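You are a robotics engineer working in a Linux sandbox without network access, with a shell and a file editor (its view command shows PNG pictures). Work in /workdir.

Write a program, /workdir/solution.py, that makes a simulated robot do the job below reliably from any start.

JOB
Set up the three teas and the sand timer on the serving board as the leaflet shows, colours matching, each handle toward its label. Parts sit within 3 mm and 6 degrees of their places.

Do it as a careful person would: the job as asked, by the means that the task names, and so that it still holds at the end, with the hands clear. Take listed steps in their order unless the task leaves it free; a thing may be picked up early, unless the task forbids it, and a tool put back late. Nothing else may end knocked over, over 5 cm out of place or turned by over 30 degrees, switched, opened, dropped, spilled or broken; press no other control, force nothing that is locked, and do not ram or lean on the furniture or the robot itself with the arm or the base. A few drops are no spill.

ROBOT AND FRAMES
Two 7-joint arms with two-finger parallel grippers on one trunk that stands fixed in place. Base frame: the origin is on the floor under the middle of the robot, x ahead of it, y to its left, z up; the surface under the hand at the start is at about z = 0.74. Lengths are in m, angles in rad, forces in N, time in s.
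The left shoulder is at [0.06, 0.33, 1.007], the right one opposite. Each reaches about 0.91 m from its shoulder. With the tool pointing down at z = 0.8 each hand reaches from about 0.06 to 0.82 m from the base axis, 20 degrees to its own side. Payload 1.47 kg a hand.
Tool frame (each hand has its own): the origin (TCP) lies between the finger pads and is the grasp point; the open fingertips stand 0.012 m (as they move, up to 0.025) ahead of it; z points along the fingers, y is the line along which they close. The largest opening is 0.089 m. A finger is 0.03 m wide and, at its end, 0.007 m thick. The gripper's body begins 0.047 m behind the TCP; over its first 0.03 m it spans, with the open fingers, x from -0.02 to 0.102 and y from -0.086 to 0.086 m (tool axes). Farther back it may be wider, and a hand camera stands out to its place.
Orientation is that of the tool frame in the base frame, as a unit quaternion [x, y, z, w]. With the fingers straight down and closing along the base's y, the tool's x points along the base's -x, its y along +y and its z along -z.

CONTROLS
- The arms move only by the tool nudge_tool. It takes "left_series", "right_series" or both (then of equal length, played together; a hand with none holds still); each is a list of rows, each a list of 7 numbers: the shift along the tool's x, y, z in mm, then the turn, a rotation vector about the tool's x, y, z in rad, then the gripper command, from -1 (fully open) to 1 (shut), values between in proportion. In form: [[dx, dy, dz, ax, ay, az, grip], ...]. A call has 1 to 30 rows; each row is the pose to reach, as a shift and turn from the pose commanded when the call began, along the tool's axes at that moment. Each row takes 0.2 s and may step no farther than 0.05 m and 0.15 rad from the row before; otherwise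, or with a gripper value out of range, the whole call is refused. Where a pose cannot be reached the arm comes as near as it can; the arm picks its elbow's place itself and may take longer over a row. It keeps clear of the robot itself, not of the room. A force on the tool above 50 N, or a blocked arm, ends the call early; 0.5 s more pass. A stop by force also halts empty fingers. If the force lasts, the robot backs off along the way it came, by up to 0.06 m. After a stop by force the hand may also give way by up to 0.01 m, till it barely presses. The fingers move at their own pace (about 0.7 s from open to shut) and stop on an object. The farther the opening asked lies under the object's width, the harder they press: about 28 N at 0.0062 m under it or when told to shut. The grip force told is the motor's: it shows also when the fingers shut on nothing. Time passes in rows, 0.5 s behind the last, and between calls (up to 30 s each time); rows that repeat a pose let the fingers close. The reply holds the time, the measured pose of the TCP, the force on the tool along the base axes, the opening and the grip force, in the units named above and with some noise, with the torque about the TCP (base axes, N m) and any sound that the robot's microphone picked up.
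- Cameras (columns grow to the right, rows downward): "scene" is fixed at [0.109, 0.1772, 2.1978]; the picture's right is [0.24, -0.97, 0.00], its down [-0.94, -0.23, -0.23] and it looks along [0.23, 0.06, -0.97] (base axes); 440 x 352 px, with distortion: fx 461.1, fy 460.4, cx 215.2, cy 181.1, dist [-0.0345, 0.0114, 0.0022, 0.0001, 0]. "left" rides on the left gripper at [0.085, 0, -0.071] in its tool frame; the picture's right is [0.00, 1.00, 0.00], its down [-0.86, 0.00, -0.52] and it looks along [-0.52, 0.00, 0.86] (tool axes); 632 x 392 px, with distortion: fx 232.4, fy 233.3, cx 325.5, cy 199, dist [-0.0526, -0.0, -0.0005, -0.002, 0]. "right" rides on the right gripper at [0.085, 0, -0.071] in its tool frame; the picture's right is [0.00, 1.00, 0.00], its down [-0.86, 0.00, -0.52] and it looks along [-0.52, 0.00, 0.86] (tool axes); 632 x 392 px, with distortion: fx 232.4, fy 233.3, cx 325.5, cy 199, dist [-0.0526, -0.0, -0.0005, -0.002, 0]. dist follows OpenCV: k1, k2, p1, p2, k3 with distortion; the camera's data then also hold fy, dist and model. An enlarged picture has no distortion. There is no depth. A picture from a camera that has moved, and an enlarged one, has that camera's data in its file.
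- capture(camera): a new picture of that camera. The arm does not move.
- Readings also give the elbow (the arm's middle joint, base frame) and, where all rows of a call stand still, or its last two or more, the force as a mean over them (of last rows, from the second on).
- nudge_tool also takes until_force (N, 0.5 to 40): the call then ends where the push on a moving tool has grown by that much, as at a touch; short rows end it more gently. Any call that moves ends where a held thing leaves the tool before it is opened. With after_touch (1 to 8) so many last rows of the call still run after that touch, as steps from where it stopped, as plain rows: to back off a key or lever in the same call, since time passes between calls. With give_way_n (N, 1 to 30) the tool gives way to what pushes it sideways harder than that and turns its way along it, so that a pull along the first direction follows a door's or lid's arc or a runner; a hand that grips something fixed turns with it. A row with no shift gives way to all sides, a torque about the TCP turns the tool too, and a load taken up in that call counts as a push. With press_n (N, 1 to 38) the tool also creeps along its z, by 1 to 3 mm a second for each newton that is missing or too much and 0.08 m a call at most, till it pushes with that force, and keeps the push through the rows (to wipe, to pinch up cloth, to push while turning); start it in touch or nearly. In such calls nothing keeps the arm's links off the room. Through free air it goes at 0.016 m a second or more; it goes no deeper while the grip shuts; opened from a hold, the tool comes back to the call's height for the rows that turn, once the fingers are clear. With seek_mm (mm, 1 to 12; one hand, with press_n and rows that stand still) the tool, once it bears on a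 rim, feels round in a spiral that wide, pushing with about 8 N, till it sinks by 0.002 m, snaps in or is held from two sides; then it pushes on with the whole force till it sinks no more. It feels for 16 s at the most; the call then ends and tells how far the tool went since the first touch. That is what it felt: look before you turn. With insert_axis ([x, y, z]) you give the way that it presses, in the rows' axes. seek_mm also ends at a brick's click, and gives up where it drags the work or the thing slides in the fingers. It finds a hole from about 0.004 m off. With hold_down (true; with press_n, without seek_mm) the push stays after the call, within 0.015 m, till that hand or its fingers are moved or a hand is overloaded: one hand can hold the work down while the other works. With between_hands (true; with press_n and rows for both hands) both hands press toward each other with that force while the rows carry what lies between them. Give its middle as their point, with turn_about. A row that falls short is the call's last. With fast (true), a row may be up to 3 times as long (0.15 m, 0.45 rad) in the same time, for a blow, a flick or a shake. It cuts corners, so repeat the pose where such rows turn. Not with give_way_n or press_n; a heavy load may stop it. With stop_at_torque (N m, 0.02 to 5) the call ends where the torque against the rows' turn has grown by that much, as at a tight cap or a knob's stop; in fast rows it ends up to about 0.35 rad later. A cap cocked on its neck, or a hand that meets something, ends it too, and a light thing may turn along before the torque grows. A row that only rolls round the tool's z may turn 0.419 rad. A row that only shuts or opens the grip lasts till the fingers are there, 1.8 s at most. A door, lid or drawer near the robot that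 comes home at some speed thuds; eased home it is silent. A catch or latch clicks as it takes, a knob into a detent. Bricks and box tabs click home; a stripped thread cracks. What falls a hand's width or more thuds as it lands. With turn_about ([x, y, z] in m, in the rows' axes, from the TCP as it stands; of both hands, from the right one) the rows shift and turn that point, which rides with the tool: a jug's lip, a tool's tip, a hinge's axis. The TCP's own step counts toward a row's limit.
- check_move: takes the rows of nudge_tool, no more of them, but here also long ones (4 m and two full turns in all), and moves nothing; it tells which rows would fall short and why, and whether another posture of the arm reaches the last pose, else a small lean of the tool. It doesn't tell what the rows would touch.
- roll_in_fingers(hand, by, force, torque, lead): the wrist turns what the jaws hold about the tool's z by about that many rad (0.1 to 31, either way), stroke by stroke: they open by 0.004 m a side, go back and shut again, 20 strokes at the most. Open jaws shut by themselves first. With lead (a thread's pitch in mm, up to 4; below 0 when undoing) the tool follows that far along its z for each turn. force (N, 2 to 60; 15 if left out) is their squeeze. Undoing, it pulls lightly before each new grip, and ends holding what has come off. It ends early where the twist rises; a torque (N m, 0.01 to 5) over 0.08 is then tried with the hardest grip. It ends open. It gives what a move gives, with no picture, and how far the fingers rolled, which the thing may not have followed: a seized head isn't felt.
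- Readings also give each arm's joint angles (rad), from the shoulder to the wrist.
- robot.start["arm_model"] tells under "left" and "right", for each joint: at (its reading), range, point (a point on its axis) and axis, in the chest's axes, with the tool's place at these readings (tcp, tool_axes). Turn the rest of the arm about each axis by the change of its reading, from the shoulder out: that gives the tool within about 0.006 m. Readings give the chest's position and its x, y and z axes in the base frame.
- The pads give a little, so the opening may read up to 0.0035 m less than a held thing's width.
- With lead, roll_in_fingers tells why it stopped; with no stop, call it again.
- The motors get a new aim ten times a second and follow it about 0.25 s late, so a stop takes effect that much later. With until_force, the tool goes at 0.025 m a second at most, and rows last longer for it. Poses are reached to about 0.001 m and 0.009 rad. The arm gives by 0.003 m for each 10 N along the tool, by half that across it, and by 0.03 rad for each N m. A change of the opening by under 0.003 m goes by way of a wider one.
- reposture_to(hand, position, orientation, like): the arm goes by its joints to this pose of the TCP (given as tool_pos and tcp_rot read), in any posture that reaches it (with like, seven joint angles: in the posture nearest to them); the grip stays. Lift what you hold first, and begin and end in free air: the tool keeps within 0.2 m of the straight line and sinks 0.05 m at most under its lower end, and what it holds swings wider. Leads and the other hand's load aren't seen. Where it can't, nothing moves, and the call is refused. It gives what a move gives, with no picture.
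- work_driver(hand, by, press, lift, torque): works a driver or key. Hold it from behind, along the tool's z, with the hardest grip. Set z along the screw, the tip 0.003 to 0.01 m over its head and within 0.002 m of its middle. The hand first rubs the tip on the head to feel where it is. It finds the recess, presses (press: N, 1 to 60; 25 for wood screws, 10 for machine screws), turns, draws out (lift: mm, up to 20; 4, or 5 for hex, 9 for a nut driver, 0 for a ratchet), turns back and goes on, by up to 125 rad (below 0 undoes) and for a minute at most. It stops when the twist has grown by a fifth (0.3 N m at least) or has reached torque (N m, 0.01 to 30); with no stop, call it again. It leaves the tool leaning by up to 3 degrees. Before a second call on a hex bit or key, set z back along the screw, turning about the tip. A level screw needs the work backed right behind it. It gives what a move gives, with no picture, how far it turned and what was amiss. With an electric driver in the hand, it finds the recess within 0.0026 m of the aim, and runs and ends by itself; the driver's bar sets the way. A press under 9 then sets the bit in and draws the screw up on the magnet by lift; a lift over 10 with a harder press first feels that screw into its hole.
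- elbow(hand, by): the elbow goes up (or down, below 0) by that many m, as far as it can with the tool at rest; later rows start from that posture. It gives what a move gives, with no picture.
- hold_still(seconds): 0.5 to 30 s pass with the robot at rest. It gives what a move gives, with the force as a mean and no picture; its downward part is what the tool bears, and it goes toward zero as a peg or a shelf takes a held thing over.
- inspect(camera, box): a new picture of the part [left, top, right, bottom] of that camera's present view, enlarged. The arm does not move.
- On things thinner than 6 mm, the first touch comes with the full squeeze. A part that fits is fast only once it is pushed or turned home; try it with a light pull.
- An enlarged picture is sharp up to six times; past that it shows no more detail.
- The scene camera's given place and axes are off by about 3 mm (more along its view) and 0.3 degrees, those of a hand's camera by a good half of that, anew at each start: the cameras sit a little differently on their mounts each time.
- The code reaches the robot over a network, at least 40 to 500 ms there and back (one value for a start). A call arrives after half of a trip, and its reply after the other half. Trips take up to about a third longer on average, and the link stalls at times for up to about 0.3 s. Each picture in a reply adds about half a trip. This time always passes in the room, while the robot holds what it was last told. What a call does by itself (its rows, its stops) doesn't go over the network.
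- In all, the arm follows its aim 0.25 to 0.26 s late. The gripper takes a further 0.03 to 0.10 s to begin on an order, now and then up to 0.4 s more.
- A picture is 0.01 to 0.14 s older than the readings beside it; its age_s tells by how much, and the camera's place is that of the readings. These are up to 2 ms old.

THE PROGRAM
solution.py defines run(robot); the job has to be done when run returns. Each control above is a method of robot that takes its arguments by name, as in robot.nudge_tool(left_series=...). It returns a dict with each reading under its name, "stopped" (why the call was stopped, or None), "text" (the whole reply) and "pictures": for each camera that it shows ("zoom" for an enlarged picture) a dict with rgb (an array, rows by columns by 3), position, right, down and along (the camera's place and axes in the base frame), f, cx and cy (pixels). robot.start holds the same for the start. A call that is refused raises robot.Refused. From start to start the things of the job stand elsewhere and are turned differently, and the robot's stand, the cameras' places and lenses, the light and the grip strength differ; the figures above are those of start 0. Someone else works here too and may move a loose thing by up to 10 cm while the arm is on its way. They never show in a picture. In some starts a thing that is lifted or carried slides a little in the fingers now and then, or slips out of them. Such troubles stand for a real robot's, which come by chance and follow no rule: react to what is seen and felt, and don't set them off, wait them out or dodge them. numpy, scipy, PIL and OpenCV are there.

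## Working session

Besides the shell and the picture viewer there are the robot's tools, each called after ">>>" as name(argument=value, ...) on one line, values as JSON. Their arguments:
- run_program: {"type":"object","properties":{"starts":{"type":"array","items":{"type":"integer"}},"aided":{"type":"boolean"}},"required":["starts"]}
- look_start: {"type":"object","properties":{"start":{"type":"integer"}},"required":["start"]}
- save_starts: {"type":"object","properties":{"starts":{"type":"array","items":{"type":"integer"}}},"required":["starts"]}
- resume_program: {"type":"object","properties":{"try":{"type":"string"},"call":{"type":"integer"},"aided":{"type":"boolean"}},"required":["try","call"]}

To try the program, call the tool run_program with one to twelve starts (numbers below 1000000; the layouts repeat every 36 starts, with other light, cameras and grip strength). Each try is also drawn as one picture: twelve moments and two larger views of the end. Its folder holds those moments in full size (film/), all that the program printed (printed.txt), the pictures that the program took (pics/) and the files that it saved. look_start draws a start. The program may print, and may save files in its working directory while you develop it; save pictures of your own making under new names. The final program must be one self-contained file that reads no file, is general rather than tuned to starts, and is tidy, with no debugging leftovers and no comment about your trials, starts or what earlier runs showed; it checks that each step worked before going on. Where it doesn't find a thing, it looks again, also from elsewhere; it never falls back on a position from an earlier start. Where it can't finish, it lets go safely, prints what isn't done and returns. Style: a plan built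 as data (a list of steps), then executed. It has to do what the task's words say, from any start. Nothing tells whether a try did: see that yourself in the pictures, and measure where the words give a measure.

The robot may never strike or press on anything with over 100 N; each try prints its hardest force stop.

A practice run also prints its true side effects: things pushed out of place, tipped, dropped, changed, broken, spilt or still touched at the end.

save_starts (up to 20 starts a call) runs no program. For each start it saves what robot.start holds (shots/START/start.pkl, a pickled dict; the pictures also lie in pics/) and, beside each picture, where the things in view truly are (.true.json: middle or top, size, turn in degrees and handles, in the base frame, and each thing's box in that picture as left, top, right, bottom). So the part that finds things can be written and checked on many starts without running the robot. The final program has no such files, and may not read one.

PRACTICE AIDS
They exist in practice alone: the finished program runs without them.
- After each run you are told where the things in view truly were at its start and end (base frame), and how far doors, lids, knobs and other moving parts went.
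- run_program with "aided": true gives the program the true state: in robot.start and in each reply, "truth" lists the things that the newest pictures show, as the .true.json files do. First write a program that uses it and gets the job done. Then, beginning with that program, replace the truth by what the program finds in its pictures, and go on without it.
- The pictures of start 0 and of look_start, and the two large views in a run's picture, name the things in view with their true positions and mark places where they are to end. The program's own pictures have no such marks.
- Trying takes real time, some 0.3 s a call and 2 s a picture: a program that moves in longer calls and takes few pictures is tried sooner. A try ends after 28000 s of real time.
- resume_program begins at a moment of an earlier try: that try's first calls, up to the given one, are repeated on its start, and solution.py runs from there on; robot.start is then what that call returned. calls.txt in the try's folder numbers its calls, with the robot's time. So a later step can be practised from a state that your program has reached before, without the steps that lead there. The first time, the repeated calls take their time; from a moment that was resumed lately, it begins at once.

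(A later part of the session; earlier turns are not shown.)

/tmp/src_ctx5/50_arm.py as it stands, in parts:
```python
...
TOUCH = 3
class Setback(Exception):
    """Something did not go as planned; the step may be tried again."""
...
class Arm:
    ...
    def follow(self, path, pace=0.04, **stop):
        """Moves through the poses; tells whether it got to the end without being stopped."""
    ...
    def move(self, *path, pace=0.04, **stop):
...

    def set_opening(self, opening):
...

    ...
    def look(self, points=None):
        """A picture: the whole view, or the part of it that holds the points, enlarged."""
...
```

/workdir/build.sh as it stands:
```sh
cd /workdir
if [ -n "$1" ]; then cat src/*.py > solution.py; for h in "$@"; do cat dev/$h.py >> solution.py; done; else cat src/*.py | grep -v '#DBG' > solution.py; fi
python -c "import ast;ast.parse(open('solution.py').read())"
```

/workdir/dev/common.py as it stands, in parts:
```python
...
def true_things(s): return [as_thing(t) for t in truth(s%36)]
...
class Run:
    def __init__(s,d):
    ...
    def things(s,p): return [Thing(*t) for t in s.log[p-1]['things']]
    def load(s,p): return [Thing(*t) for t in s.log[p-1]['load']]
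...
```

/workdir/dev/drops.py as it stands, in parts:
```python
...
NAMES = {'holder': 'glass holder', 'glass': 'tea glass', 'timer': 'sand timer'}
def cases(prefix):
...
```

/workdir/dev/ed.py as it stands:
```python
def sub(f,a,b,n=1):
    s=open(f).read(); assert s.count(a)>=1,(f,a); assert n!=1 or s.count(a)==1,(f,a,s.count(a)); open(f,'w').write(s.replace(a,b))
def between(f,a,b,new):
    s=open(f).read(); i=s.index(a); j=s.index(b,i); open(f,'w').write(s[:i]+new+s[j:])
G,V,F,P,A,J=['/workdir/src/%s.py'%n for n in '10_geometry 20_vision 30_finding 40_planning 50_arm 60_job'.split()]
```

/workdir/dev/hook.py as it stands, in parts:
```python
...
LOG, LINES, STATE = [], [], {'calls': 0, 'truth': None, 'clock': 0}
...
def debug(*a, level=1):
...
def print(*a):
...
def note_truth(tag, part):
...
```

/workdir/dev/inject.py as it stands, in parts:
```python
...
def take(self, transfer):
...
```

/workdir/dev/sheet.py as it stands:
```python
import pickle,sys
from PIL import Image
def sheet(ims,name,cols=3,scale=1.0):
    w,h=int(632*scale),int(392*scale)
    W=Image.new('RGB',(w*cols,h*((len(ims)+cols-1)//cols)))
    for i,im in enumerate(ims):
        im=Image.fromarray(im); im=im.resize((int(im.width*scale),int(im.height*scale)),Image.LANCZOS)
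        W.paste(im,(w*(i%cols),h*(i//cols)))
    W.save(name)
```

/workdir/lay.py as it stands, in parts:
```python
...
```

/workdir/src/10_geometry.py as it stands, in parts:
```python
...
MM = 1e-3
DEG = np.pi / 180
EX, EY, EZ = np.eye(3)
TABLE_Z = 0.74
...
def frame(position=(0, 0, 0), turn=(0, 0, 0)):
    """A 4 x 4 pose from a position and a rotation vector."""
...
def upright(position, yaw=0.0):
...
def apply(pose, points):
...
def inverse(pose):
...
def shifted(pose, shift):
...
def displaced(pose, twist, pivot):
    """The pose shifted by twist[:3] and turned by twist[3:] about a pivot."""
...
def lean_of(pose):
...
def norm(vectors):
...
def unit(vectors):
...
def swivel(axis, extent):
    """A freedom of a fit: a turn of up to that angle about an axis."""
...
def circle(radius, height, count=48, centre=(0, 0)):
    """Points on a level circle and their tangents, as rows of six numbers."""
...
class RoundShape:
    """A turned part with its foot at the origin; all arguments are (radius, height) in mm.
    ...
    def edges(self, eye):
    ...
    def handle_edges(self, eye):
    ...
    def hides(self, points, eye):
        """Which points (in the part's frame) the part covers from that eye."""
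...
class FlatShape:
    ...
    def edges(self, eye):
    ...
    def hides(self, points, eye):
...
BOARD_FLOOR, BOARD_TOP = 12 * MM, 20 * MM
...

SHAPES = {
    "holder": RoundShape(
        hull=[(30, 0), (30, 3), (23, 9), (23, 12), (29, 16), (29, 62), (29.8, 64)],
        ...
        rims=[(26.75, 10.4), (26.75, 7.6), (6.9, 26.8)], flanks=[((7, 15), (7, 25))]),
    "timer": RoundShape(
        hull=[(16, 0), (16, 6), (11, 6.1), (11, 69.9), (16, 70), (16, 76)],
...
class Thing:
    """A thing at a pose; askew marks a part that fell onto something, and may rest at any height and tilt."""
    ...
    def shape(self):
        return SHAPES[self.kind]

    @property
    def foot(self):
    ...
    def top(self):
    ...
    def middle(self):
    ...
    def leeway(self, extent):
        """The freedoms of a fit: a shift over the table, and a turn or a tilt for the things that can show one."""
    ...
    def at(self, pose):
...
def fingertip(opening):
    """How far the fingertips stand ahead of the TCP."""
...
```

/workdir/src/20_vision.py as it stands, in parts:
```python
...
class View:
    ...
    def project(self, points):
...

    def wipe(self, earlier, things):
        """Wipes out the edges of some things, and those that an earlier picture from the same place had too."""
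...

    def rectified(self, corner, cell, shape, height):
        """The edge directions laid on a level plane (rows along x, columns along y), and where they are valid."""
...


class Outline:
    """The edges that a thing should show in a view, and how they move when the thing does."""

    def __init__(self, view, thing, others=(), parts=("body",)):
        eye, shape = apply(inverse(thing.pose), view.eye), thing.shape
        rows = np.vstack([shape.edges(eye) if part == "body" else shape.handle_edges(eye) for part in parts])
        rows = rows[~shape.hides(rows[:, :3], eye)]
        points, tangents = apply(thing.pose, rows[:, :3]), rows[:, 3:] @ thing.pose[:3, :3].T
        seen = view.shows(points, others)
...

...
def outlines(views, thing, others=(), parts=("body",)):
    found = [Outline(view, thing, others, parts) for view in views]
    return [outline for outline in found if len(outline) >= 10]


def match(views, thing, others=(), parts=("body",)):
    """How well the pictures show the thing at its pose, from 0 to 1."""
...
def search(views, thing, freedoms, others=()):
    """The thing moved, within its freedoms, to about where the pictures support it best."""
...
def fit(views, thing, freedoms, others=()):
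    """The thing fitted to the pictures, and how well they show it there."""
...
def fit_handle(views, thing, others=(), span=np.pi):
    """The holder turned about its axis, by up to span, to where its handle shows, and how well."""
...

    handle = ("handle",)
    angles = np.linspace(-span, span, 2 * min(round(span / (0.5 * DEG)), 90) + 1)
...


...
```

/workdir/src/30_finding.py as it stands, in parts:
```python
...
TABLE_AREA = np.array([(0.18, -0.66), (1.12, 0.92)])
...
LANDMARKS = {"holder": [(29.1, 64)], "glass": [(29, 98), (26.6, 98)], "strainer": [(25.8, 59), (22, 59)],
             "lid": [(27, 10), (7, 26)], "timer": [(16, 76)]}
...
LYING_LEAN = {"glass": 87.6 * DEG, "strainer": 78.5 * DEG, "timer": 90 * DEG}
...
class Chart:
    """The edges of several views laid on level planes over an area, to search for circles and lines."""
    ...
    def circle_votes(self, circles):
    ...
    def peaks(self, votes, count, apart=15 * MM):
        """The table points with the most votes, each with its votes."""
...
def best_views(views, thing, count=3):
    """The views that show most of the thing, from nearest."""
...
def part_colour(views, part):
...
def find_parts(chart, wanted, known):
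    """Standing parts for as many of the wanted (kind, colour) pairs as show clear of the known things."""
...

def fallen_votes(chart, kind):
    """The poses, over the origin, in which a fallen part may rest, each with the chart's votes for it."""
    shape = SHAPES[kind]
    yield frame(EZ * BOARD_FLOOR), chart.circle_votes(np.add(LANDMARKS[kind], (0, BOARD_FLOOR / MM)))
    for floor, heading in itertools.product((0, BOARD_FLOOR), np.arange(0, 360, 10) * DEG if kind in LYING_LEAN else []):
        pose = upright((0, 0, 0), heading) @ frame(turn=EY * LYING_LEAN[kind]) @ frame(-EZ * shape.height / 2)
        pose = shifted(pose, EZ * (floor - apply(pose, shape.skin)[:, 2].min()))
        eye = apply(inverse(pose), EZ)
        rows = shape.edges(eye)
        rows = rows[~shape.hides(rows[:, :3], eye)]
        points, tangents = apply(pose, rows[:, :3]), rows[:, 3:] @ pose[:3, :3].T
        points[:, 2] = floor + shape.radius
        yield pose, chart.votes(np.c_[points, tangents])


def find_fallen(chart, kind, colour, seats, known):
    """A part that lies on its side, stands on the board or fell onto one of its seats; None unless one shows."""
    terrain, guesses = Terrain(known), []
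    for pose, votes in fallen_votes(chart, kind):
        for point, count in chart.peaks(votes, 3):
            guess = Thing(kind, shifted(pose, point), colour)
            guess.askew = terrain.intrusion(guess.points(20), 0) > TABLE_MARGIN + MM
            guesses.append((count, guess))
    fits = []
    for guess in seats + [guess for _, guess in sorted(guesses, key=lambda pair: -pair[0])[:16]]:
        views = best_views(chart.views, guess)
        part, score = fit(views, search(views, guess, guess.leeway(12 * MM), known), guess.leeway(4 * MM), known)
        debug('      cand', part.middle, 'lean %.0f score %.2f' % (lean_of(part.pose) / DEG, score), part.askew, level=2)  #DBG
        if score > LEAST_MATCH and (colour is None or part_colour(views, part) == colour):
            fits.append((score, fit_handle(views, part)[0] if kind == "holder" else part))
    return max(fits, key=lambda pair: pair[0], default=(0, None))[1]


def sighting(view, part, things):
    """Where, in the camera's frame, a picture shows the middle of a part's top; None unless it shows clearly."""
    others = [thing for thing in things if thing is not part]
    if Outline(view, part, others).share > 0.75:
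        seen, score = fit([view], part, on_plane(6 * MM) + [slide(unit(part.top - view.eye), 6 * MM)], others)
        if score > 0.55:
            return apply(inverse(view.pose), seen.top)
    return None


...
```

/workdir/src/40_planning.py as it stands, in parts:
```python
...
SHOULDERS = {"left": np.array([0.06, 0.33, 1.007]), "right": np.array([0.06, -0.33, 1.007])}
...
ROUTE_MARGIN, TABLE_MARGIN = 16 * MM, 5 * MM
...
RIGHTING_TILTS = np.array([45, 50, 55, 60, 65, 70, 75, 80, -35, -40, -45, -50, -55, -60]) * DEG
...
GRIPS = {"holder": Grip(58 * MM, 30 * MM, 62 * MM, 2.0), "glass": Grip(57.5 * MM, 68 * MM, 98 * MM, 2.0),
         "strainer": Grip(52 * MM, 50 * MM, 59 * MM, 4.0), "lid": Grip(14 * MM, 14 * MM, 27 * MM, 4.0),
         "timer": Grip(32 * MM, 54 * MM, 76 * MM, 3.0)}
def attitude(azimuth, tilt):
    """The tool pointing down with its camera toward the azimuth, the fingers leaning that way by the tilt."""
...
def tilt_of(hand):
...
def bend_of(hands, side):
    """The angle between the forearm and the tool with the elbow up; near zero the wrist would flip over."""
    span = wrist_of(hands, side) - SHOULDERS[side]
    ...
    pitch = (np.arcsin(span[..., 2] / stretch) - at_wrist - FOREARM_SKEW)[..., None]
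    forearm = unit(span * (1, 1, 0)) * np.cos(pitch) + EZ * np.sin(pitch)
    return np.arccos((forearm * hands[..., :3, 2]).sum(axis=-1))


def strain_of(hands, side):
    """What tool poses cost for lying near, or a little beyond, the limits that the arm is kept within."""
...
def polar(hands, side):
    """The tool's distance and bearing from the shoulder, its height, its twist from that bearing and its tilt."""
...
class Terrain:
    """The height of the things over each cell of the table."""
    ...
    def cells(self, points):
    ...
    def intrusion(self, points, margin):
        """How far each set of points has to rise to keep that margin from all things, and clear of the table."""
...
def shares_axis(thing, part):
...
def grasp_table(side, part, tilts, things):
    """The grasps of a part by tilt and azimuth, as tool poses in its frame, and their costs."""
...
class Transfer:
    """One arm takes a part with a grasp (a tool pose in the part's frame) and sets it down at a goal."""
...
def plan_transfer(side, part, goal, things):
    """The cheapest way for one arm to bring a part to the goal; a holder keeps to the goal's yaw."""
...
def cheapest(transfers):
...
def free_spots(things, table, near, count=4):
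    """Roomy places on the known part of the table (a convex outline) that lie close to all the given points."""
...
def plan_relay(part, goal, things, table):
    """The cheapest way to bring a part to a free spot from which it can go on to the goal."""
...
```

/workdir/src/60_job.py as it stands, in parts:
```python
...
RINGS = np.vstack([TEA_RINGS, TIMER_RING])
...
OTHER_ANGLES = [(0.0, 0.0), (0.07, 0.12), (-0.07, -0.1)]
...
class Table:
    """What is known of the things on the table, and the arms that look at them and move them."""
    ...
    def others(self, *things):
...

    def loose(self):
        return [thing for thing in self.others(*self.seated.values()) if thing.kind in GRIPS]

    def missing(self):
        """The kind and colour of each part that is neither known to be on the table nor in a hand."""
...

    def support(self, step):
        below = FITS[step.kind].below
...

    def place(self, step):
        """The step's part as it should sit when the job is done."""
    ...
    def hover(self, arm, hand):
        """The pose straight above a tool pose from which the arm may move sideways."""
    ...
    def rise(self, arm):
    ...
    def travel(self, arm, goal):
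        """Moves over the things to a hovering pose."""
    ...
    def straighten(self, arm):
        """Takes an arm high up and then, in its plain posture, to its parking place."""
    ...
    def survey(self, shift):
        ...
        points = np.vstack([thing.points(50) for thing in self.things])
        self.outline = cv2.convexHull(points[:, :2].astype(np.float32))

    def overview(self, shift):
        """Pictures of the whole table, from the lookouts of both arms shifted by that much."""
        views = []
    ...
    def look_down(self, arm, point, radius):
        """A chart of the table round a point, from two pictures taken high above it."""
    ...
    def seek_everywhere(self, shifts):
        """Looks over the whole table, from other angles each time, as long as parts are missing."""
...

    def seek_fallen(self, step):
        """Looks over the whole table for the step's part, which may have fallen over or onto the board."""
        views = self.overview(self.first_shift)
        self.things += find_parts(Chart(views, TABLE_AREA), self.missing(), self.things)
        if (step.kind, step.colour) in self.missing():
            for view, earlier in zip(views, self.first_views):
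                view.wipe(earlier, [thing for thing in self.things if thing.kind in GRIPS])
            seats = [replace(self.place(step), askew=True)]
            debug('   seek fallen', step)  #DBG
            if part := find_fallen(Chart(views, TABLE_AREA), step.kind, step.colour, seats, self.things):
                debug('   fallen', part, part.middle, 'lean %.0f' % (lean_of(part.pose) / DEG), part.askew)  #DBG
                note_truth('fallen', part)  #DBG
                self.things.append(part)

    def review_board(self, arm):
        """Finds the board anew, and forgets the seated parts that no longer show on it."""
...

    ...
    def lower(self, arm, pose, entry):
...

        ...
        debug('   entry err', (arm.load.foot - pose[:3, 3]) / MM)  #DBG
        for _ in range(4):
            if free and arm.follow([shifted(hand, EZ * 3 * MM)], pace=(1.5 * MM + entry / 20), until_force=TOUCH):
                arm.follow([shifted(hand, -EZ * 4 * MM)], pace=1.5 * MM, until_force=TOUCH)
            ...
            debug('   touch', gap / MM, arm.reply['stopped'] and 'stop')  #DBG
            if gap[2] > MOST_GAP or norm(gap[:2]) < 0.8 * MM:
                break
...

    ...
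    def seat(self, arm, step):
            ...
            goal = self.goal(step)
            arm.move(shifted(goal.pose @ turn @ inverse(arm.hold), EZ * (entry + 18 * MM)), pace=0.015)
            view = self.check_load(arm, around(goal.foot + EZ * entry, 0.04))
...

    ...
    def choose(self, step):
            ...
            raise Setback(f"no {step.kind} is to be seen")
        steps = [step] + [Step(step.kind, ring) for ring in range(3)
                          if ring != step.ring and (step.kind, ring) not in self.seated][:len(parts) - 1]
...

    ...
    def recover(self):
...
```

```bash
cd /workdir/dev && export OMP_NUM_THREADS=1 && grep -n "does not sit right" -B14 ../runs/021_start72/debug.txt | cut -c1-140; python - <<'E'
from ed import *
between(V,'    def wipe(self','    def rectified','''    def wipe(self, things, earlier=None):
        """Wipes out the edges of some things, and those that an earlier picture from the same place had too."""
        old = np.zeros_like(self.strength)
        if earlier:
            corners = [view.project(circle(0.2, TABLE_Z, 4, self.eye)[:, :3]) for view in (earlier, self)]
            clear = earlier.strength * earlier.kept * (earlier.strength > earlier.noise)
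            old = cv2.warpPerspective(clear, cv2.getPerspectiveTransform(*np.float32(corners)), self.size)
        for thing in things:
            columns, rows = self.project(thing.points()).clip(0, self.size - 1).astype(int).T
            old[rows, columns] = np.inf
        self.kept[maximum_filter(old, 5) > 0.7 * self.strength] = 0
        self.tensor, self.blurred = self.tensor * self.kept[..., None], {}

''')
sub(V,'''    def __init__(self, view, thing, others=(), parts=("body",)):
        eye, shape = apply(inverse(thing.pose), view.eye), thing.shape
        rows = np.vstack([shape.edges(eye) if part == "body" else shape.handle_edges(eye) for part in parts])
        rows = rows[~shape.hides(rows[:, :3], eye)]
''','''    def __init__(self, view, thing, others=(), edges=None):
        eye = apply(inverse(thing.pose), view.eye)
        rows = (edges or thing.shape.edges)(eye)
        rows = rows[~thing.shape.hides(rows[:, :3], eye)]
''')
sub(V,'''"""The edges that a thing should show in a view, and how they move when the thing does."""''','''"""The edges that a thing should show in a view, or only some of them, and how they move when the thing does."""''')
sub(V,'parts=("body",)','edges=None',0)
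sub(V,'others, parts)','others, edges)',0)
sub(V,'handle = ("handle",)','handle = thing.shape.handle_edges')
sub(G,'''        return SHAPES[self.kind]
''','''        return LYING_TIMER if self.kind == "timer" and self.lies else SHAPES[self.kind]
''')
sub(G,'''SHAPES = {
''','''TIMER_PROFILE = dict(hull=[(16, 0), (16, 6), (11, 6.1), (11, 69.9), (16, 70), (16, 76)],
                     rims=[(15.9, 75.55), (15.9, 70.25), (15.9, 6.1), (15.9, 1)])
LYING_TIMER = RoundShape(**TIMER_PROFILE, flanks=[((r, 8), (r, 68)) for r in (10.6, 11, 13, 13.4)])
SHAPES = {
''')
between(G,'    "timer": RoundShape(','    "board"','''    "timer": RoundShape(**TIMER_PROFILE),
''')
between(F,'def fallen_votes','def sighting','''def fallen_votes(chart, kind):
    """The poses, over the origin, in which a fallen part may rest, each with the chart's votes for it."""
    yield frame(EZ * BOARD_FLOOR), chart.circle_votes(np.add(LANDMARKS[kind], (0, BOARD_FLOOR / MM)))
    for floor, heading in itertools.product((0, BOARD_FLOOR), np.arange(0, 360, 10) * DEG if kind in LYING_LEAN else []):
        part = Thing(kind, upright((0, 0, 0), heading) @ frame(turn=EY * LYING_LEAN[kind]))
        pose = shifted(part.pose, (*-part.middle[:2], floor - part.points()[:, 2].min()))
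        eye = apply(inverse(pose), EZ)
        rows = part.shape.edges(eye)
        rows = rows[~part.shape.hides(rows[:, :3], eye)]
        points, tangents = apply(pose, rows[:, :3]), rows[:, 3:] @ pose[:3, :3].T
        points[:, 2] = floor + part.shape.radius
        yield pose, chart.votes(np.c_[points, tangents])


def fit_fallen(views, guess, known):
    """A fallen part fitted to the pictures from a rough guess, and how well they show it there."""
    return fit(views, search(views, guess, guess.leeway(10 * MM), known), guess.leeway(4 * MM), known)


def find_fallen(chart, kind, colour, known):
    """A part that lies on its side or stands on the board, from views in which all other edges are wiped out."""
    terrain, guesses = Terrain(known), []
    for pose, votes in fallen_votes(chart, kind):
        for point, count in chart.peaks(votes, 3):
            guess = Thing(kind, shifted(pose, point), colour)
            guess.askew = terrain.intrusion(guess.points(20), 0) > TABLE_MARGIN + 4 * MM
            if guess.askew or pose[2, 3] < guess.shape.radius + MM:
                guesses.append((count, guess))
    fits = []
    for _, guess in sorted(guesses, key=lambda pair: -pair[0])[:16]:
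        views = best_views(chart.views, guess)
        part, score = fit_fallen(views, guess, known)
        debug('      cand', part.middle, 'lean %.0f score %.2f' % (lean_of(part.pose) / DEG, score), part.askew, level=2)  #DBG
        if score > 0.3 and (colour is None or part_colour(views, part) == colour):
            fits.append((score, fit_handle(views, part)[0] if kind == "holder" else part))
    return max(fits, key=lambda pair: pair[0], default=(0, None))[1]


def find_on_seat(views, place, known):
    """A part that fell into or onto the part below its place; None unless each of its landmarks shows there."""
    views = best_views(views, place)
    part, _ = fit_fallen(views, replace(place, askew=True), known)
    if any(match(views, part, known, lambda _: circle(r * MM, z * MM)) < 0.56 for r, z in LANDMARKS[part.kind]):
        return None
    return part if part.top[2] > place.top[2] + 3 * MM else place.at(upright((*part.top[:2], place.foot[2])))


''')
sub(F,'''            if guess.askew or pose[2, 3] < guess.shape.radius + MM:
''','''            if guess.askew == (guess.points(20)[:, 2].min() > TABLE_Z + 6 * MM):
''')
between(J,'    def seek_fallen','    def review_board','''    def seek_fallen(self, step):
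        """Looks over the whole table for the step's part, which may have fallen over, or onto the board."""
        views = self.overview(self.first_shift)
        self.things += find_parts(Chart(views, TABLE_AREA), self.missing(), self.things)
        if self.lacks(step):
            debug('   seek fallen', step)  #DBG
            part = self.support(step) is not self.board and find_on_seat(views, self.place(step), self.things)
            for view, earlier in zip(views, self.first_views):
                view.wipe(self.parts(), earlier)
            if part := part or find_fallen(Chart(views, TABLE_AREA), step.kind, step.colour, self.things):
                debug('   fallen', part, part.middle, 'lean %.0f' % (lean_of(part.pose) / DEG), part.askew)  #DBG
                note_truth('fallen', part)  #DBG
                self.things.append(part)

''')
sub(J,'''    def loose(self):
        return [thing for thing in self.others(*self.seated.values()) if thing.kind in GRIPS]
''','''    def parts(self):
        return [thing for thing in self.things if thing.kind in GRIPS]

    def loose(self):
        return [part for part in self.parts() if part not in self.seated.values()]
''')
sub(J,'''    def support(self, step):''','''    def lacks(self, step):
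        return (step.kind, step.colour) in self.missing()

    def support(self, step):''')
between(J,'''        if (step.kind, step.colour) in self.missing():
            self.seek_fallen''','        steps = [step]','''        if self.lacks(step):
            self.seek_fallen(step)
        if self.lacks(step):
            self.seek_everywhere(OTHER_ANGLES[1:])
        if self.lacks(step):
            raise Setback(f"a {step.kind} is not to be seen")
        parts = [part for part in self.loose() if (part.kind, part.colour) == (step.kind, step.colour)]
        parts = [part for part in parts if part.askew or shares_axis(part, self.place(step))] or parts
''')
sub(J,'''        self.outline = cv2.convexHull(points[:, :2].astype(np.float32))
''','''        self.outline = cv2.convexHull(points[:, :2].astype(np.float32))
        for view in views:
            view.wipe(self.parts())
''')
sub(J,'''EZ * (entry + 18 * MM)), pace=0.015)''','''EZ * (entry + 18 * MM)), pace=0.015,
                     until_force=2 * TOUCH)''')
sub(P,'''    """The angle between the forearm and the tool with the elbow up; near zero the wrist would flip over."""''','''    """The angle by which the tool points below the forearm, with the elbow up; near zero the wrist would flip."""''')
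sub(P,'''    forearm = unit(span * (1, 1, 0)) * np.cos(pitch) + EZ * np.sin(pitch)
    return np.arccos((forearm * hands[..., :3, 2]).sum(axis=-1))
''','''    outward, tool = unit(span * (1, 1, 0)), hands[..., :3, 2]
    along = ((outward * np.cos(pitch) + EZ * np.sin(pitch)) * tool).sum(axis=-1)
    above = ((EZ * np.cos(pitch) - outward * np.sin(pitch)) * tool).sum(axis=-1)
    return np.where(above < 0.05, np.arccos(along), 0)
''')
E
sed -i "s/o=Outline(view,t,\[x for x in others if x is not t\],.*/o=Outline(view,t,[x for x in others if x is not t],(lambda e:np.vstack([t.shape.edges(e),t.shape.handle_edges(e)])) if t.kind=='holder' else None)/" common.py
cat > t28.py <<'E'
from common import *
import common
from drops import cases
from multiprocessing import Pool
CAND=[]
common.debug=lambda *a,**k: CAND.append((a[1],float(a[2].split()[-1])))
def work(c):
    d,p,kind,col,ring,mode,t,b,rest=c
    q=next((int(l.split(' p')[1].split()[0]) for l in rest[:80] if 'seek fallen' in l),None)
    if not q or q>p+10: return None
    R=Run(d.split('/')[-1]); first=[R.view(i) for i in range(1,9)]; views=[R.view(i) for i in range(q-7,q+1)]; known=R.things(q); CAND.clear(); t0=time.time()
    for v in first: v.wipe([x for x in true_things(int(d.split('start')[1])) if x.kind in GRIPS])
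    z={'glass':.028,'strainer':.081,'lid':.133}.get(kind); part=None
    if z: part=find_on_seat(views,Thing(kind,known[0].pose@frame((*RINGS[ring],z)),col),known)
    if not part:
        for v,e in zip(views,first): v.wipe([x for x in known if x.kind in GRIPS],e)
        part=find_fallen(Chart(views,TABLE_AREA),kind,col,known)
    cen=lambda f: apply(f.pose,[0,-.0153*(kind=='holder'),f.shape.height/2])
    true=max([s for m,s in CAND if norm(m-t['centre'])<.022],default=0); false=max([s for m,s in CAND if norm(m-t['centre'])>=.022],default=0)
    pickle.dump((part and (part.kind,part.pose,part.colour,part.askew),[(x.kind,x.pose,x.colour) for x in known],ring),open('/tmp/fall_%s_%d.pkl'%(d.split('/')[-1],p),'wb'))
    return '%s p%d %s %s z%d tilt %d: %s true %.2f false %.2f %.0fs'%(d[-2:],p,kind,mode,t['centre'][2]*1e3-740,t['tilt'],part and '%s lean %.0f %s'%(((cen(part)-t['centre'])/MM).round(1),lean_of(part.pose)/DEG,part.askew),true,false,time.time()-t0)
if __name__=='__main__':
    C=[c for c in cases(sys.argv[1]) if len(sys.argv)<3 or c[2] in sys.argv[2:]]
    print('\n'.join(sorted(filter(None,Pool(2).map(work,C,1)),key=lambda s:s.split()[2])))
E
time python t28.py 021
```

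```text
321-[c1233 p242 t2063]       truth in hand est-true [-0.22  0.1   0.25] tilt 0 
322- [c1236 p243 t2069]       board moved [1.44 0.69] score 0.78 share 0.60
323- [c1236 p243 t2069]       green strainer moved [-0.921 -0.542] score 0.79 share 0.79
324-[c1240 p244 t2073]    in hand w 0.0146 [ 0.09  0.02 -0.03] pitch -0.1 0.55
325-[c1240 p244 t2073]       truth in hand est-true [ 0.15 -0.25  0.34] tilt 0 
326- [c1240 p244 t2073]       green strainer moved [-0.61  0.06] score 0.65 share 0.49
327-[c1241 p244 t2076]    entry err [-0.38 -0.05  8.51]
328-[c1243 p244 t2081]    touch [-0.943 -0.524  0.013] stop
329-[c1245 p244 t2084]    touch [ 0.818  0.746 -0.188] stop
330-[c1247 p244 t2089]    touch [-0.48 -1.45 -0.09] stop
331-[c1249 p244 t2092]    touch [-1.24  2.06  0.01] stop
332- [c1252 p245 t2096]       green lid moved [-0.1  -0.18] score 0.65 share 0.86
333-[c1253 p245 t2098]    seated True vs ring [-2.27  1.71  0.  ] turn 0.0
334-[c1253 p245 t2098]       truth seated est-true [-0.44  0.19  0.5 ] tilt 0 
335:[c1253 p245 t2098] PRINT green lid on ring 2: the green lid does not sit right
63 p59 glass tip z27 tilt 88: [ 0.2  0.4 -0.1] lean 88 False true 0.64 false 0.26 19s
63 p71 glass nat z27 tilt 88: [ 0.4  0.5 -0.1] lean 88 False true 0.72 false 0.37 19s
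64 p53 glass aside z123 tilt 0: None true 0.00 false 0.18 20s
73 p53 glass seat z77 tilt 0: [ 0.4 -0.2  0. ] lean 0 False true 0.00 false 0.00 1s
78 p59 glass aside z26 tilt 88: [0.5 0.1 0.9] lean 88 False true 0.53 false 0.41 19s
89 p67 glass seat z77 tilt 0: [ 0.3  0.  -0. ] lean 0 False true 0.00 false 0.00 1s
62 p26 holder aside z50 tilt 0: None true 0.00 false 0.05 4s
63 p38 holder aside z53 tilt 16: None true 0.00 false 0.08 3s
64 p33 holder aside z50 tilt 0: None true 0.00 false 0.08 3s
65 p49 holder aside z51 tilt 3: None true 0.00 false 0.00 3s
72 p19 holder aside z50 tilt 0: None true 0.00 false 0.10 3s
73 p19 holder aside z50 tilt 2: None true 0.00 false 0.06 3s
78 p33 holder aside z50 tilt 3: None true 0.00 false 0.09 3s
89 p44 holder aside z50 tilt 0: None true 0.00 false 0.05 3s
62 p250 lid seat z146 tilt 0: [0.3 0.3 0.5] lean 0 False true 0.00 false 0.00 1s
63 p184 lid aside z27 tilt 150: None true 0.00 false 0.00 4s
65 p187 lid seat z146 tilt 0: [ 0.6 -0.5  0.5] lean 0 False true 0.00 false 0.00 1s
72 p165 lid seat z146 tilt 0: [-0.2  0.7  0.5] lean 0 False true 0.00 false 0.00 1s
73 p230 lid seat z151 tilt 15: [-0.   0.   0.2] lean 15 True true 0.00 false 0.00 1s
78 p164 lid seat z151 tilt 11: [0.5 0.3 0.1] lean 9 True true 0.00 false 0.00 1s
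62 p167 strainer aside z100 tilt 69: None true 0.00 false 0.21 16s
63 p101 strainer seat z110 tilt 0: [-0.4 -0.1  0.5] lean 0 False true 0.00 false 0.00 1s
64 p108 strainer seat z110 tilt 0: [-0.2 -0.2  0.5] lean 0 False true 0.00 false 0.00 1s
65 p104 strainer seat z110 tilt 0: [-0.3 -0.1  0.5] lean 0 False true 0.00 false 0.00 1s
72 p88 strainer seat z110 tilt 0: [ 0.3 -0.3  0.5] lean 0 False true 0.00 false 0.00 1s
73 p211 strainer aside z25 tilt 79: [0.8 0.3 0.9] lean 78 False true 0.58 false 0.36 17s
78 p78 strainer seat z110 tilt 0: [-0.2  0.2  0.5] lean 0 False true 0.00 false 0.00 1s
89 p138 strainer aside z26 tilt 78: [ 0.2  0.5 -0.1] lean 78 False true 0.71 false 0.32 15s
62 p327 timer seat z29 tilt 93: None true 0.00 false 0.00 14s
63 p261 timer aside z28 tilt 90: [ 1.3 -1.6 -2.3] lean 101 True true 0.41 false 0.21 25s
64 p191 timer tip z16 tilt 90: [0.5 0.3 0. ] lean 90 False true 0.60 false 0.21 20s
65 p264 timer aside z28 tilt 90: None true 0.00 false 0.09 15s
72 p254 timer aside z57 tilt 0: None true 0.00 false 0.09 19s
78 p241 timer seat z16 tilt 90: [-0.5 -0.2  0. ] lean 90 False true 0.47 false 0.37 22s
real	2m53.943s
user	5m17.497s
sys	0m5.164s
```

```bash
cd /workdir/dev && export OMP_NUM_THREADS=1 && python - <<'E'
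from ed import *
sub(F,'''            guess.askew = terrain.intrusion(guess.points(20), 0) > TABLE_MARGIN + 4 * MM
            if guess.askew == (guess.points(20)[:, 2].min() > TABLE_Z + 6 * MM):
''','''            points = guess.points(20)
            guess.askew = terrain.heights[terrain.cells(points)].any()
            if guess.askew or points[:, 2].min() < TABLE_Z + MM:
''')
sub(J,'''        for _ in range(4):
            if free and''','''        for most_offset in np.array([0.8, 0.8, 0.9, 1.1, 1.3, 1.5]) * MM:
            if free and''')
sub(J,'norm(gap[:2]) < 0.8 * MM','norm(gap[:2]) < most_offset')
E
time python t28.py 021 holder timer glass | grep -v seat.z77
cat > t29.py <<'E'
from common import *
for f in sorted(glob.glob('/tmp/fall_*.pkl')):
    p,known,ring=pickle.load(open(f,'rb'))
    if not p: continue
    part=Thing(*p); T=[Thing(*k) for k in known]
    if not (part.askew or part.lies): continue
    z={'glass':.028,'strainer':.081,'lid':.133}.get(part.kind,.012); goal=Thing(part.kind,T[0].pose@frame((*RINGS[ring],z)))
    out=cv2.convexHull(np.vstack([t.points(50)[:,:2] for t in true_things(int(f.split('start')[1].split('_')[0]))]).astype('f4'))
    d=cheapest(plan_transfer(s,part,goal,T+[part]) for s in SHOULDERS); r=plan_relay(part,goal,T+[part],out); why=''
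    if part.lies:
      for s in SHOULDERS:
        g,c=grasp_table(s,part,RIGHTING_TILTS,T); h=part.pose@g; ok=np.abs(h[...,2,1])<6*DEG
        why+=' %s: reach %d take %d'%(s,(np.isfinite(strain_of(h,s))&ok).sum(),np.isfinite(c).sum())
    print(f[14:-4],part.kind,part.middle.round(2),'head %.0f'%(np.arctan2(part.pose[1,2],part.pose[0,2])/DEG),'direct %.1f relay %.1f'%(d.cost,r.cost),r.side,'tilt %.0f'%(tilt_of(r.grasp)/DEG),why)
E
python t29.py
```

```text
63 p59 glass tip z27 tilt 88: [ 0.2  0.4 -0.1] lean 88 False true 0.64 false 0.35 19s
63 p71 glass nat z27 tilt 88: [ 0.4  0.5 -0.1] lean 88 False true 0.72 false 0.39 20s
64 p53 glass aside z123 tilt 0: None true 0.00 false 0.18 18s
78 p59 glass aside z26 tilt 88: [0.5 0.1 1.2] lean 88 True true 0.53 false 0.43 22s
62 p26 holder aside z50 tilt 0: [ 0.3  0.4 -0.2] lean 1 True true 0.39 false 0.12 6s
63 p38 holder aside z53 tilt 16: [0.8 0.1 0.1] lean 17 True true 0.49 false 0.08 5s
64 p33 holder aside z50 tilt 0: [-0.2  0.9 -0.9] lean 0 True true 0.42 false 0.08 6s
65 p49 holder aside z51 tilt 3: [-0.3  0.9  0.8] lean 6 True true 0.48 false 0.00 4s
72 p19 holder aside z50 tilt 0: [0.3 0.3 1.5] lean 1 True true 0.47 false 0.10 4s
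73 p19 holder aside z50 tilt 2: [ 0.8 -0.1 -1.3] lean 3 True true 0.57 false 0.06 5s
78 p33 holder aside z50 tilt 3: [ 1.3  0.4 -1.1] lean 3 True true 0.44 false 0.09 6s
89 p44 holder aside z50 tilt 0: [ 1.  -0.6  0.6] lean 2 True true 0.45 false 0.05 6s
62 p327 timer seat z29 tilt 93: [ 0.8  0.5 -0.5] lean 94 True true 0.46 false 0.19 26s
63 p261 timer aside z28 tilt 90: [-1.2 -0.1 -2.3] lean 88 True true 0.42 false 0.00 25s
64 p191 timer tip z16 tilt 90: [0.5 0.3 0. ] lean 90 False true 0.60 false 0.21 19s
65 p264 timer aside z28 tilt 90: [ 2.7 -1.3 -5.9] lean 83 True true 0.45 false 0.00 21s
72 p254 timer aside z57 tilt 0: [-0.8 -0.4 -0.2] lean 1 True true 0.42 false 0.22 20s
78 p241 timer seat z16 tilt 90: [-0.2 -0.5 -1.5] lean 90 True true 0.49 false 0.34 25s
start62_26 holder [0.59 0.17 0.79] head 9 direct inf relay inf left tilt 180 
start62_327 timer [ 0.55 -0.02  0.77] head 161 direct inf relay inf left tilt 180  left: reach 0 take 0 right: reach 13 take 0
start63_261 timer [0.52 0.14 0.77] head -89 direct inf relay inf left tilt 180  left: reach 14 take 0 right: reach 13 take 0
start63_38 holder [0.6  0.13 0.79] head 55 direct 0.6 relay 2.3 left tilt 0 
start63_59 glass [ 0.49 -0.08  0.77] head 139 direct inf relay inf left tilt 180  left: reach 0 take 0 right: reach 24 take 0
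start63_71 glass [ 0.62 -0.05  0.77] head -141 direct 2.2 relay 3.7 left tilt -55  left: reach 14 take 12 right: reach 0 take 0
start64_191 timer [0.4  0.05 0.76] head -33 direct 1.3 relay 2.8 right tilt -35  left: reach 8 take 7 right: reach 14 take 13
start64_33 holder [0.61 0.15 0.79] head 175 direct 0.3 relay 1.8 left tilt -0 
start65_264 timer [ 0.51 -0.01  0.76] head -85 direct inf relay inf left tilt 180  left: reach 10 take 0 right: reach 15 take 0
start65_49 holder [0.57 0.02 0.79] head 100 direct 0.3 relay 1.8 right tilt -0 
start72_19 holder [0.57 0.39 0.79] head -86 direct 0.0 relay 1.5 left tilt 0 
start72_254 timer [0.61 0.08 0.8 ] head 42 direct 0.0 relay 1.5 left tilt -0 
start73_19 holder [0.63 0.31 0.79] head -71 direct 0.0 relay 1.5 left tilt 0 
start73_211 strainer [0.77 0.3  0.77] head -15 direct inf relay inf left tilt 180  left: reach 0 take 0 right: reach 0 take 0
start73_230 lid [0.63 0.09 0.89] head -119 direct 0.0 relay 1.5 right tilt 0 
start78_164 lid [0.67 0.13 0.89] head 66 direct 0.0 relay 1.5 left tilt 0 
start78_241 timer [0.79 0.21 0.75] head 97 direct inf relay inf left tilt 180  left: reach 9 take 0 right: reach 0 take 0
start78_33 holder [0.67 0.16 0.79] head -114 direct 0.3 relay 1.8 left tilt -0 
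start78_59 glass [ 0.79 -0.03  0.77] head -71 direct inf relay inf left tilt 180  left: reach 0 take 0 right: reach 0 take 0
start89_138 strainer [0.57 0.32 0.77] head 170 direct inf relay inf left tilt 180  left: reach 0 take 0 right: reach 0 take 0
start89_44 holder [0.69 0.08 0.79] head -123 direct 0.3 relay 1.8 left tilt 5 
real	2m25.505s
user	4m38.968s
sys	0m2.742s
```

```bash
cd /workdir && cat > dev/piv.py <<'E'


KIND={'glass holder':'holder','tea glass':'glass','sand timer':'timer','serving board':'board','tea leaflet':'leaflet'}
def as_thing(t):
    n=t['name']; k=KIND.get(n,'lid' if 'lid' in n else 'strainer'); a=np.radians(t['yaw'])
    T=upright([*t['centre'][:2],TABLE_Z],a)
    if k=='holder': T=T@frame([0,.0153,0])
    if k=='leaflet': T=T@frame([0,-.0965,0])
    return Thing(k,T,n.split()[0] if k in('lid','strainer') else None)
PIV={"glass": (29, 97), "strainer": (30, 47.5), "timer": (16, 73)}
def true_state(part):
    T=STATE['truth']; T=T['things'] if isinstance(T,dict) else T
    name=NAMES.get(part.kind) or f"{part.colour} strainer"
    return min([t for t in T if t['name']==name],key=lambda t:norm(t['centre']-part.middle),default={'tilt':-1,'centre':part.middle})
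def lying(kind,spot,heading):
    part=Thing(kind,upright((0,0,0),heading)@frame(turn=EY*LYING_LEAN[kind]))
    return shifted(part.pose,np.array([*-part.middle[:2],-part.points()[:,2].min()])+spot)
def lay(table,part):
    others=table.others(part); best=(np.inf,)
    for side in table.arms:
        grasps,taking=grasp_table(side,part,RIGHTING_TILTS,others)
        for spot in free_spots(others,table.outline,[SHOULDERS[side]],3):
            for h in np.arange(0,360,60)*DEG:
                goal=part.at(lying(part.kind,spot,h)); g2,setting=grasp_table(side,goal,RIGHTING_TILTS,others)
                c=taking.min(axis=1)+setting.min(axis=1); i=np.argmin(c)
                if c[i]<best[0]: best=(c[i],side,grasps[i,np.argmin(taking[i])],goal,goal.pose@g2[i,np.argmin(setting[i])],i)
    c,side,grasp,goal,hand,i=best; debug('lay',part,c,side)
    arm=table.take(Transfer(c,side,part,grasp,goal))
    table.travel(arm,table.hover(arm,hand)); arm.follow([hand],.01,until_force=3)
    part.pose=arm.load.pose; arm.set_opening(GRIPS[part.kind].approach+.008); arm.part=None; table.things.append(part); table.rise(arm)
    return arm
def pivot(table,arm,part,under):
    guess=part.at(lying(part.kind,np.r_[part.middle[:2],TABLE_Z],np.arctan2(part.pose[1,2],part.pose[0,2])))
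    views=table.look_down(arm,part.middle,.1).views; t=true_state(part)
    part.pose=fit_fallen(views,guess.at(shifted(guess.pose,np.r_[(t['centre']-guess.middle)[:2],0])),table.others(part))[0].pose
    debug('lies',part,t['tilt'],(part.middle-t['centre'])/MM)
    if t['tilt']<45: part.pose=upright((*t['centre'][:2],TABLE_Z)); return
    r,h=np.array(PIV[part.kind])*MM; G=apply(part.pose,EZ*h); E=apply(part.pose,EX*part.shape.hull[0,0]); axis=part.pose[:3,1]
    az=np.arctan2(part.pose[1,2],part.pose[0,2])
    hand=min((shifted(attitude(az+k*np.pi,0),G+EZ*(fingertip(2*r)-9*MM)) for k in (0,1)),key=lambda x:strain_of(x,arm.side))
    arm.set_opening(2*r+.014); table.travel(arm,table.hover(arm,hand)); arm.move(hand,pace=.008,until_force=6)
    arm.set_opening(2*r-under*MM); f=arm.reply[arm.side+'_finger_force']; w=arm.opening
    path=[shifted(hand,apply(frame(E,-axis*a),G-E)-G) for a in np.linspace(0,lean_of(part.pose),12)[1:]]
    ok=arm.follow(path,pace=.008); arm.look(); t1=true_state(part); F=arm.reply[arm.side+'_contact_force']
    arm.set_opening(2*r+.014); arm.move(shifted(arm.aim,EZ*.04),pace=.008)
    part.pose=displaced(part.pose,swivel(axis,-lean_of(part.pose)),E); table.rise(arm); arm.look(); t=true_state(part)
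    print(part,'under',under,'force',f,'w',w,ok,'held tilt',t1['tilt'],F,'end tilt',t['tilt'],((t['centre']-part.middle)/MM).round())
    if t['tilt']<5: part.pose=upright((*t['centre'][:2],TABLE_Z)); return True
    part.pose=guess.pose; return False
def _run(robot):
    table=Table(robot); T=robot.start['truth']; T=T['things'] if isinstance(T,dict) else T
    table.things=[as_thing(t) for t in T]; table.board=table.things[0]
    table.outline=cv2.convexHull(np.vstack([t.points(50) for t in table.things])[:,:2].astype(np.float32))
    for arm in table.arms.values(): table.straighten(arm)
    for kind in PIV:
        part=min([t for t in table.things if t.kind==kind],key=lambda t:min(abs(polar(t.pose,s)[0]-.55) for s in SHOULDERS))
        for under in (1.5,3):
            try:
                arm=lay(table,part)
                if pivot(table,arm,part,under) is False: break
            except Setback as s: print(s); table.recover(); break
E
sh build.sh hook piv
```

```text
(no output)
```

>>> run_program(starts=[0,6], aided=true)

```text
start 0: the program ran to its end; ended at 458 s after 251 calls; force stops 0; side effects: none; picture: runs/022_start0/film.png
truly, at the start (base frame, m): serving board middle [0.555, 0.25, 0.75], turned -90.0 degrees; glass holder middle [0.564, 0.528, 0.772], turned 132.0 degrees; tea glass middle [0.487, 0.676, 0.789], turned 70.0 degrees; black strainer middle [0.374, -0.014, 0.769], turned 4.0 degrees; black strainer lid middle [0.678, 0.388, 0.753], turned -36.0 degrees; glass holder middle [0.412, 0.541, 0.772], turned -34.0 degrees; tea glass middle [0.705, 0.051, 0.789], turned -65.0 degrees; green strainer middle [0.361, 0.323, 0.769], turned -125.0 degrees; green strainer lid middle [0.377, -0.134, 0.753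], turned -49.0 degrees; glass holder middle [0.704, -0.055, 0.772], turned -77.0 degrees; tea glass middle [0.509, -0.019, 0.789], turned -29.0 degrees; pink strainer middle [0.389, 0.12, 0.769], turned -165.0 degrees; pink strainer lid middle [0.353, 0.214, 0.753], turned 76.0 degrees; sand timer middle [0.685, -0.138, 0.778], turned 55.0 degrees
truly, at the end (base frame, m): serving board middle [0.555, 0.25, 0.75], turned -90.0 degrees; glass holder middle [0.565, 0.521, 0.772], turned 130.0 degrees; tea glass middle [0.551, 0.571, 0.789], turned 133.0 degrees; black strainer middle [0.374, -0.014, 0.769], turned 4.0 degrees; black strainer lid middle [0.678, 0.388, 0.753], turned -36.0 degrees; glass holder middle [0.412, 0.541, 0.772], turned -34.0 degrees; tea glass middle [0.705, 0.051, 0.789], turned -65.0 degrees; green strainer middle [0.361, 0.323, 0.769], turned -125.0 degrees; green strainer lid middle [0.377, -0.134, 0.753], turned -49.0 degrees; glass holder middle [0.704, -0.055, 0.772], turned -77.0 degrees; tea glass middle [0.486, 0.006, 0.789], turned -13.0 degrees; pink strainer middle [0.344, 0.096, 0.765], turned 88.0 degrees; pink strainer lid middle [0.353, 0.214, 0.753], turned 76.0 degrees; sand timer middle [0.556, -0.042, 0.756], turned 30.0 degrees
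[c54 p7] glass under 1.5 force 1.1 w 0.0571 True held tilt 13 [0.4, -0.7, -0.2] end tilt 0 [ 5. -6. -1.]
[c103 p14] glass under 3 force 7.5 w 0.057 True held tilt 3 [1.3, 0.4, 2.7] end tilt 0 [ 3. -2. -1.]
[c154 p21] pink strainer under 1.5 force 0.0 w 0.0581 True held tilt 79 [-1.1, -0.7, 0.0] end tilt 79 [-43.  -3.  -4.]
[c202 p28] timer under 1.5 force 1.0 w 0.0311 True held tilt 9 [0.2, 0.1, -0.6] end tilt 0 [-13.   3.   0.]
[c251 p35] timer under 3 force 5.1 w 0.0315 True held tilt 86 [0.0, -0.5, -0.8] end tilt 90 [ -5.  18. -22.]

start 6: the program ran to its end; ended at 352 s after 190 calls; force stops 0; side effects: none; picture: runs/022_start6/film.png
truly, at the start (base frame, m): serving board middle [0.656, 0.065, 0.75], turned 68.0 degrees; glass holder middle [0.798, 0.34, 0.772], turned 65.0 degrees; tea glass middle [0.506, 0.437, 0.789], turned -81.0 degrees; black strainer middle [0.395, -0.066, 0.769], turned -99.0 degrees; black strainer lid middle [0.441, 0.224, 0.753], turned 90.0 degrees; glass holder middle [0.61, 0.458, 0.772], turned -54.0 degrees; tea glass middle [0.792, -0.251, 0.789], turned -71.0 degrees; green strainer middle [0.424, 0.31, 0.769], turned -67.0 degrees; green strainer lid middle [0.453, 0.147, 0.753], turned -69.0 degrees; glass holder middle [0.559, -0.382, 0.772], turned -71.0 degrees; tea glass middle [0.625, -0.276, 0.789], turned 38.0 degrees; pink strainer middle [0.531, -0.202, 0.769], turned -101.0 degrees; pink strainer lid middle [0.457, 0.054, 0.753], turned 74.0 degrees; sand timer middle [0.407, -0.18, 0.778], turned -42.0 degrees
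truly, at the end (base frame, m): serving board middle [0.656, 0.065, 0.75], turned 68.0 degrees; glass holder middle [0.798, 0.34, 0.772], turned 65.0 degrees; tea glass middle [0.506, 0.437, 0.789], turned -81.0 degrees; black strainer middle [0.378, -0.037, 0.765], turned -88.0 degrees; black strainer lid middle [0.441, 0.224, 0.753], turned 90.0 degrees; glass holder middle [0.61, 0.458, 0.772], turned -54.0 degrees; tea glass middle [0.792, -0.251, 0.789], turned -71.0 degrees; green strainer middle [0.424, 0.31, 0.769], turned -67.0 degrees; green strainer lid middle [0.453, 0.147, 0.753], turned -69.0 degrees; glass holder middle [0.559, -0.382, 0.772], turned -71.0 degrees; tea glass middle [0.463, -0.302, 0.766], turned -27.0 degrees; pink strainer middle [0.531, -0.202, 0.769], turned -101.0 degrees; pink strainer lid middle [0.457, 0.054, 0.753], turned 74.0 degrees; sand timer middle [0.64, 0.397, 0.756], turned 152.0 degrees; tea leaflet middle [0.914, 0.047, 0.873], turned -88.0 degrees
[c51 p7] glass under 1.5 force 0.2 w 0.0569 True held tilt 88 [-0.5, 0.4, -0.2] end tilt 88 [-35. -61. -24.]
[c100 p14] black strainer under 1.5 force 0.0 w 0.0586 True held tilt 78 [1.2, -0.7, -1.3] end tilt 78 [-42.   1.  -4.]
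[c145 p21] timer under 1.5 force 1.2 w 0.0314 True held tilt 11 [0.0, 0.3, -0.5] end tilt 0 [15.  5.  0.]
[c190 p28] timer under 3 force 4.7 w 0.0317 True held tilt 90 [-0.7, -0.8, 0.2] end tilt 90 [ 20.  28. -22.]
```

```bash
cd /workdir && cd dev && python - <<'E'
from ed import *
f='/workdir/dev/piv.py'
sub(f,'''    arm.set_opening(2*r-under*MM); f=arm.reply[arm.side+'_finger_force']; w=arm.opening
''','''    o=2*r-(1+under/4)*MM; f=[]
    for _ in range(7):
        arm.set_opening(o); s=arm.reply[arm.side+'_finger_force']; f.append((round((2*r-o)/MM,1),s))
        if abs(s-under)<.3*under: break
        o-=max(under-s,2 if s<.3 else -99)/4*MM
    f=' '.join('%.1f:%.1f'%x for x in f); w=arm.opening
''')
sub(f,'for under in (1.5,3):',"for under in {'glass':(5,5),'strainer':(2,3.5),'timer':(1.1,1.8)}[kind]:")
E
cd .. && sh build.sh hook piv
```

```text
(no output)
```

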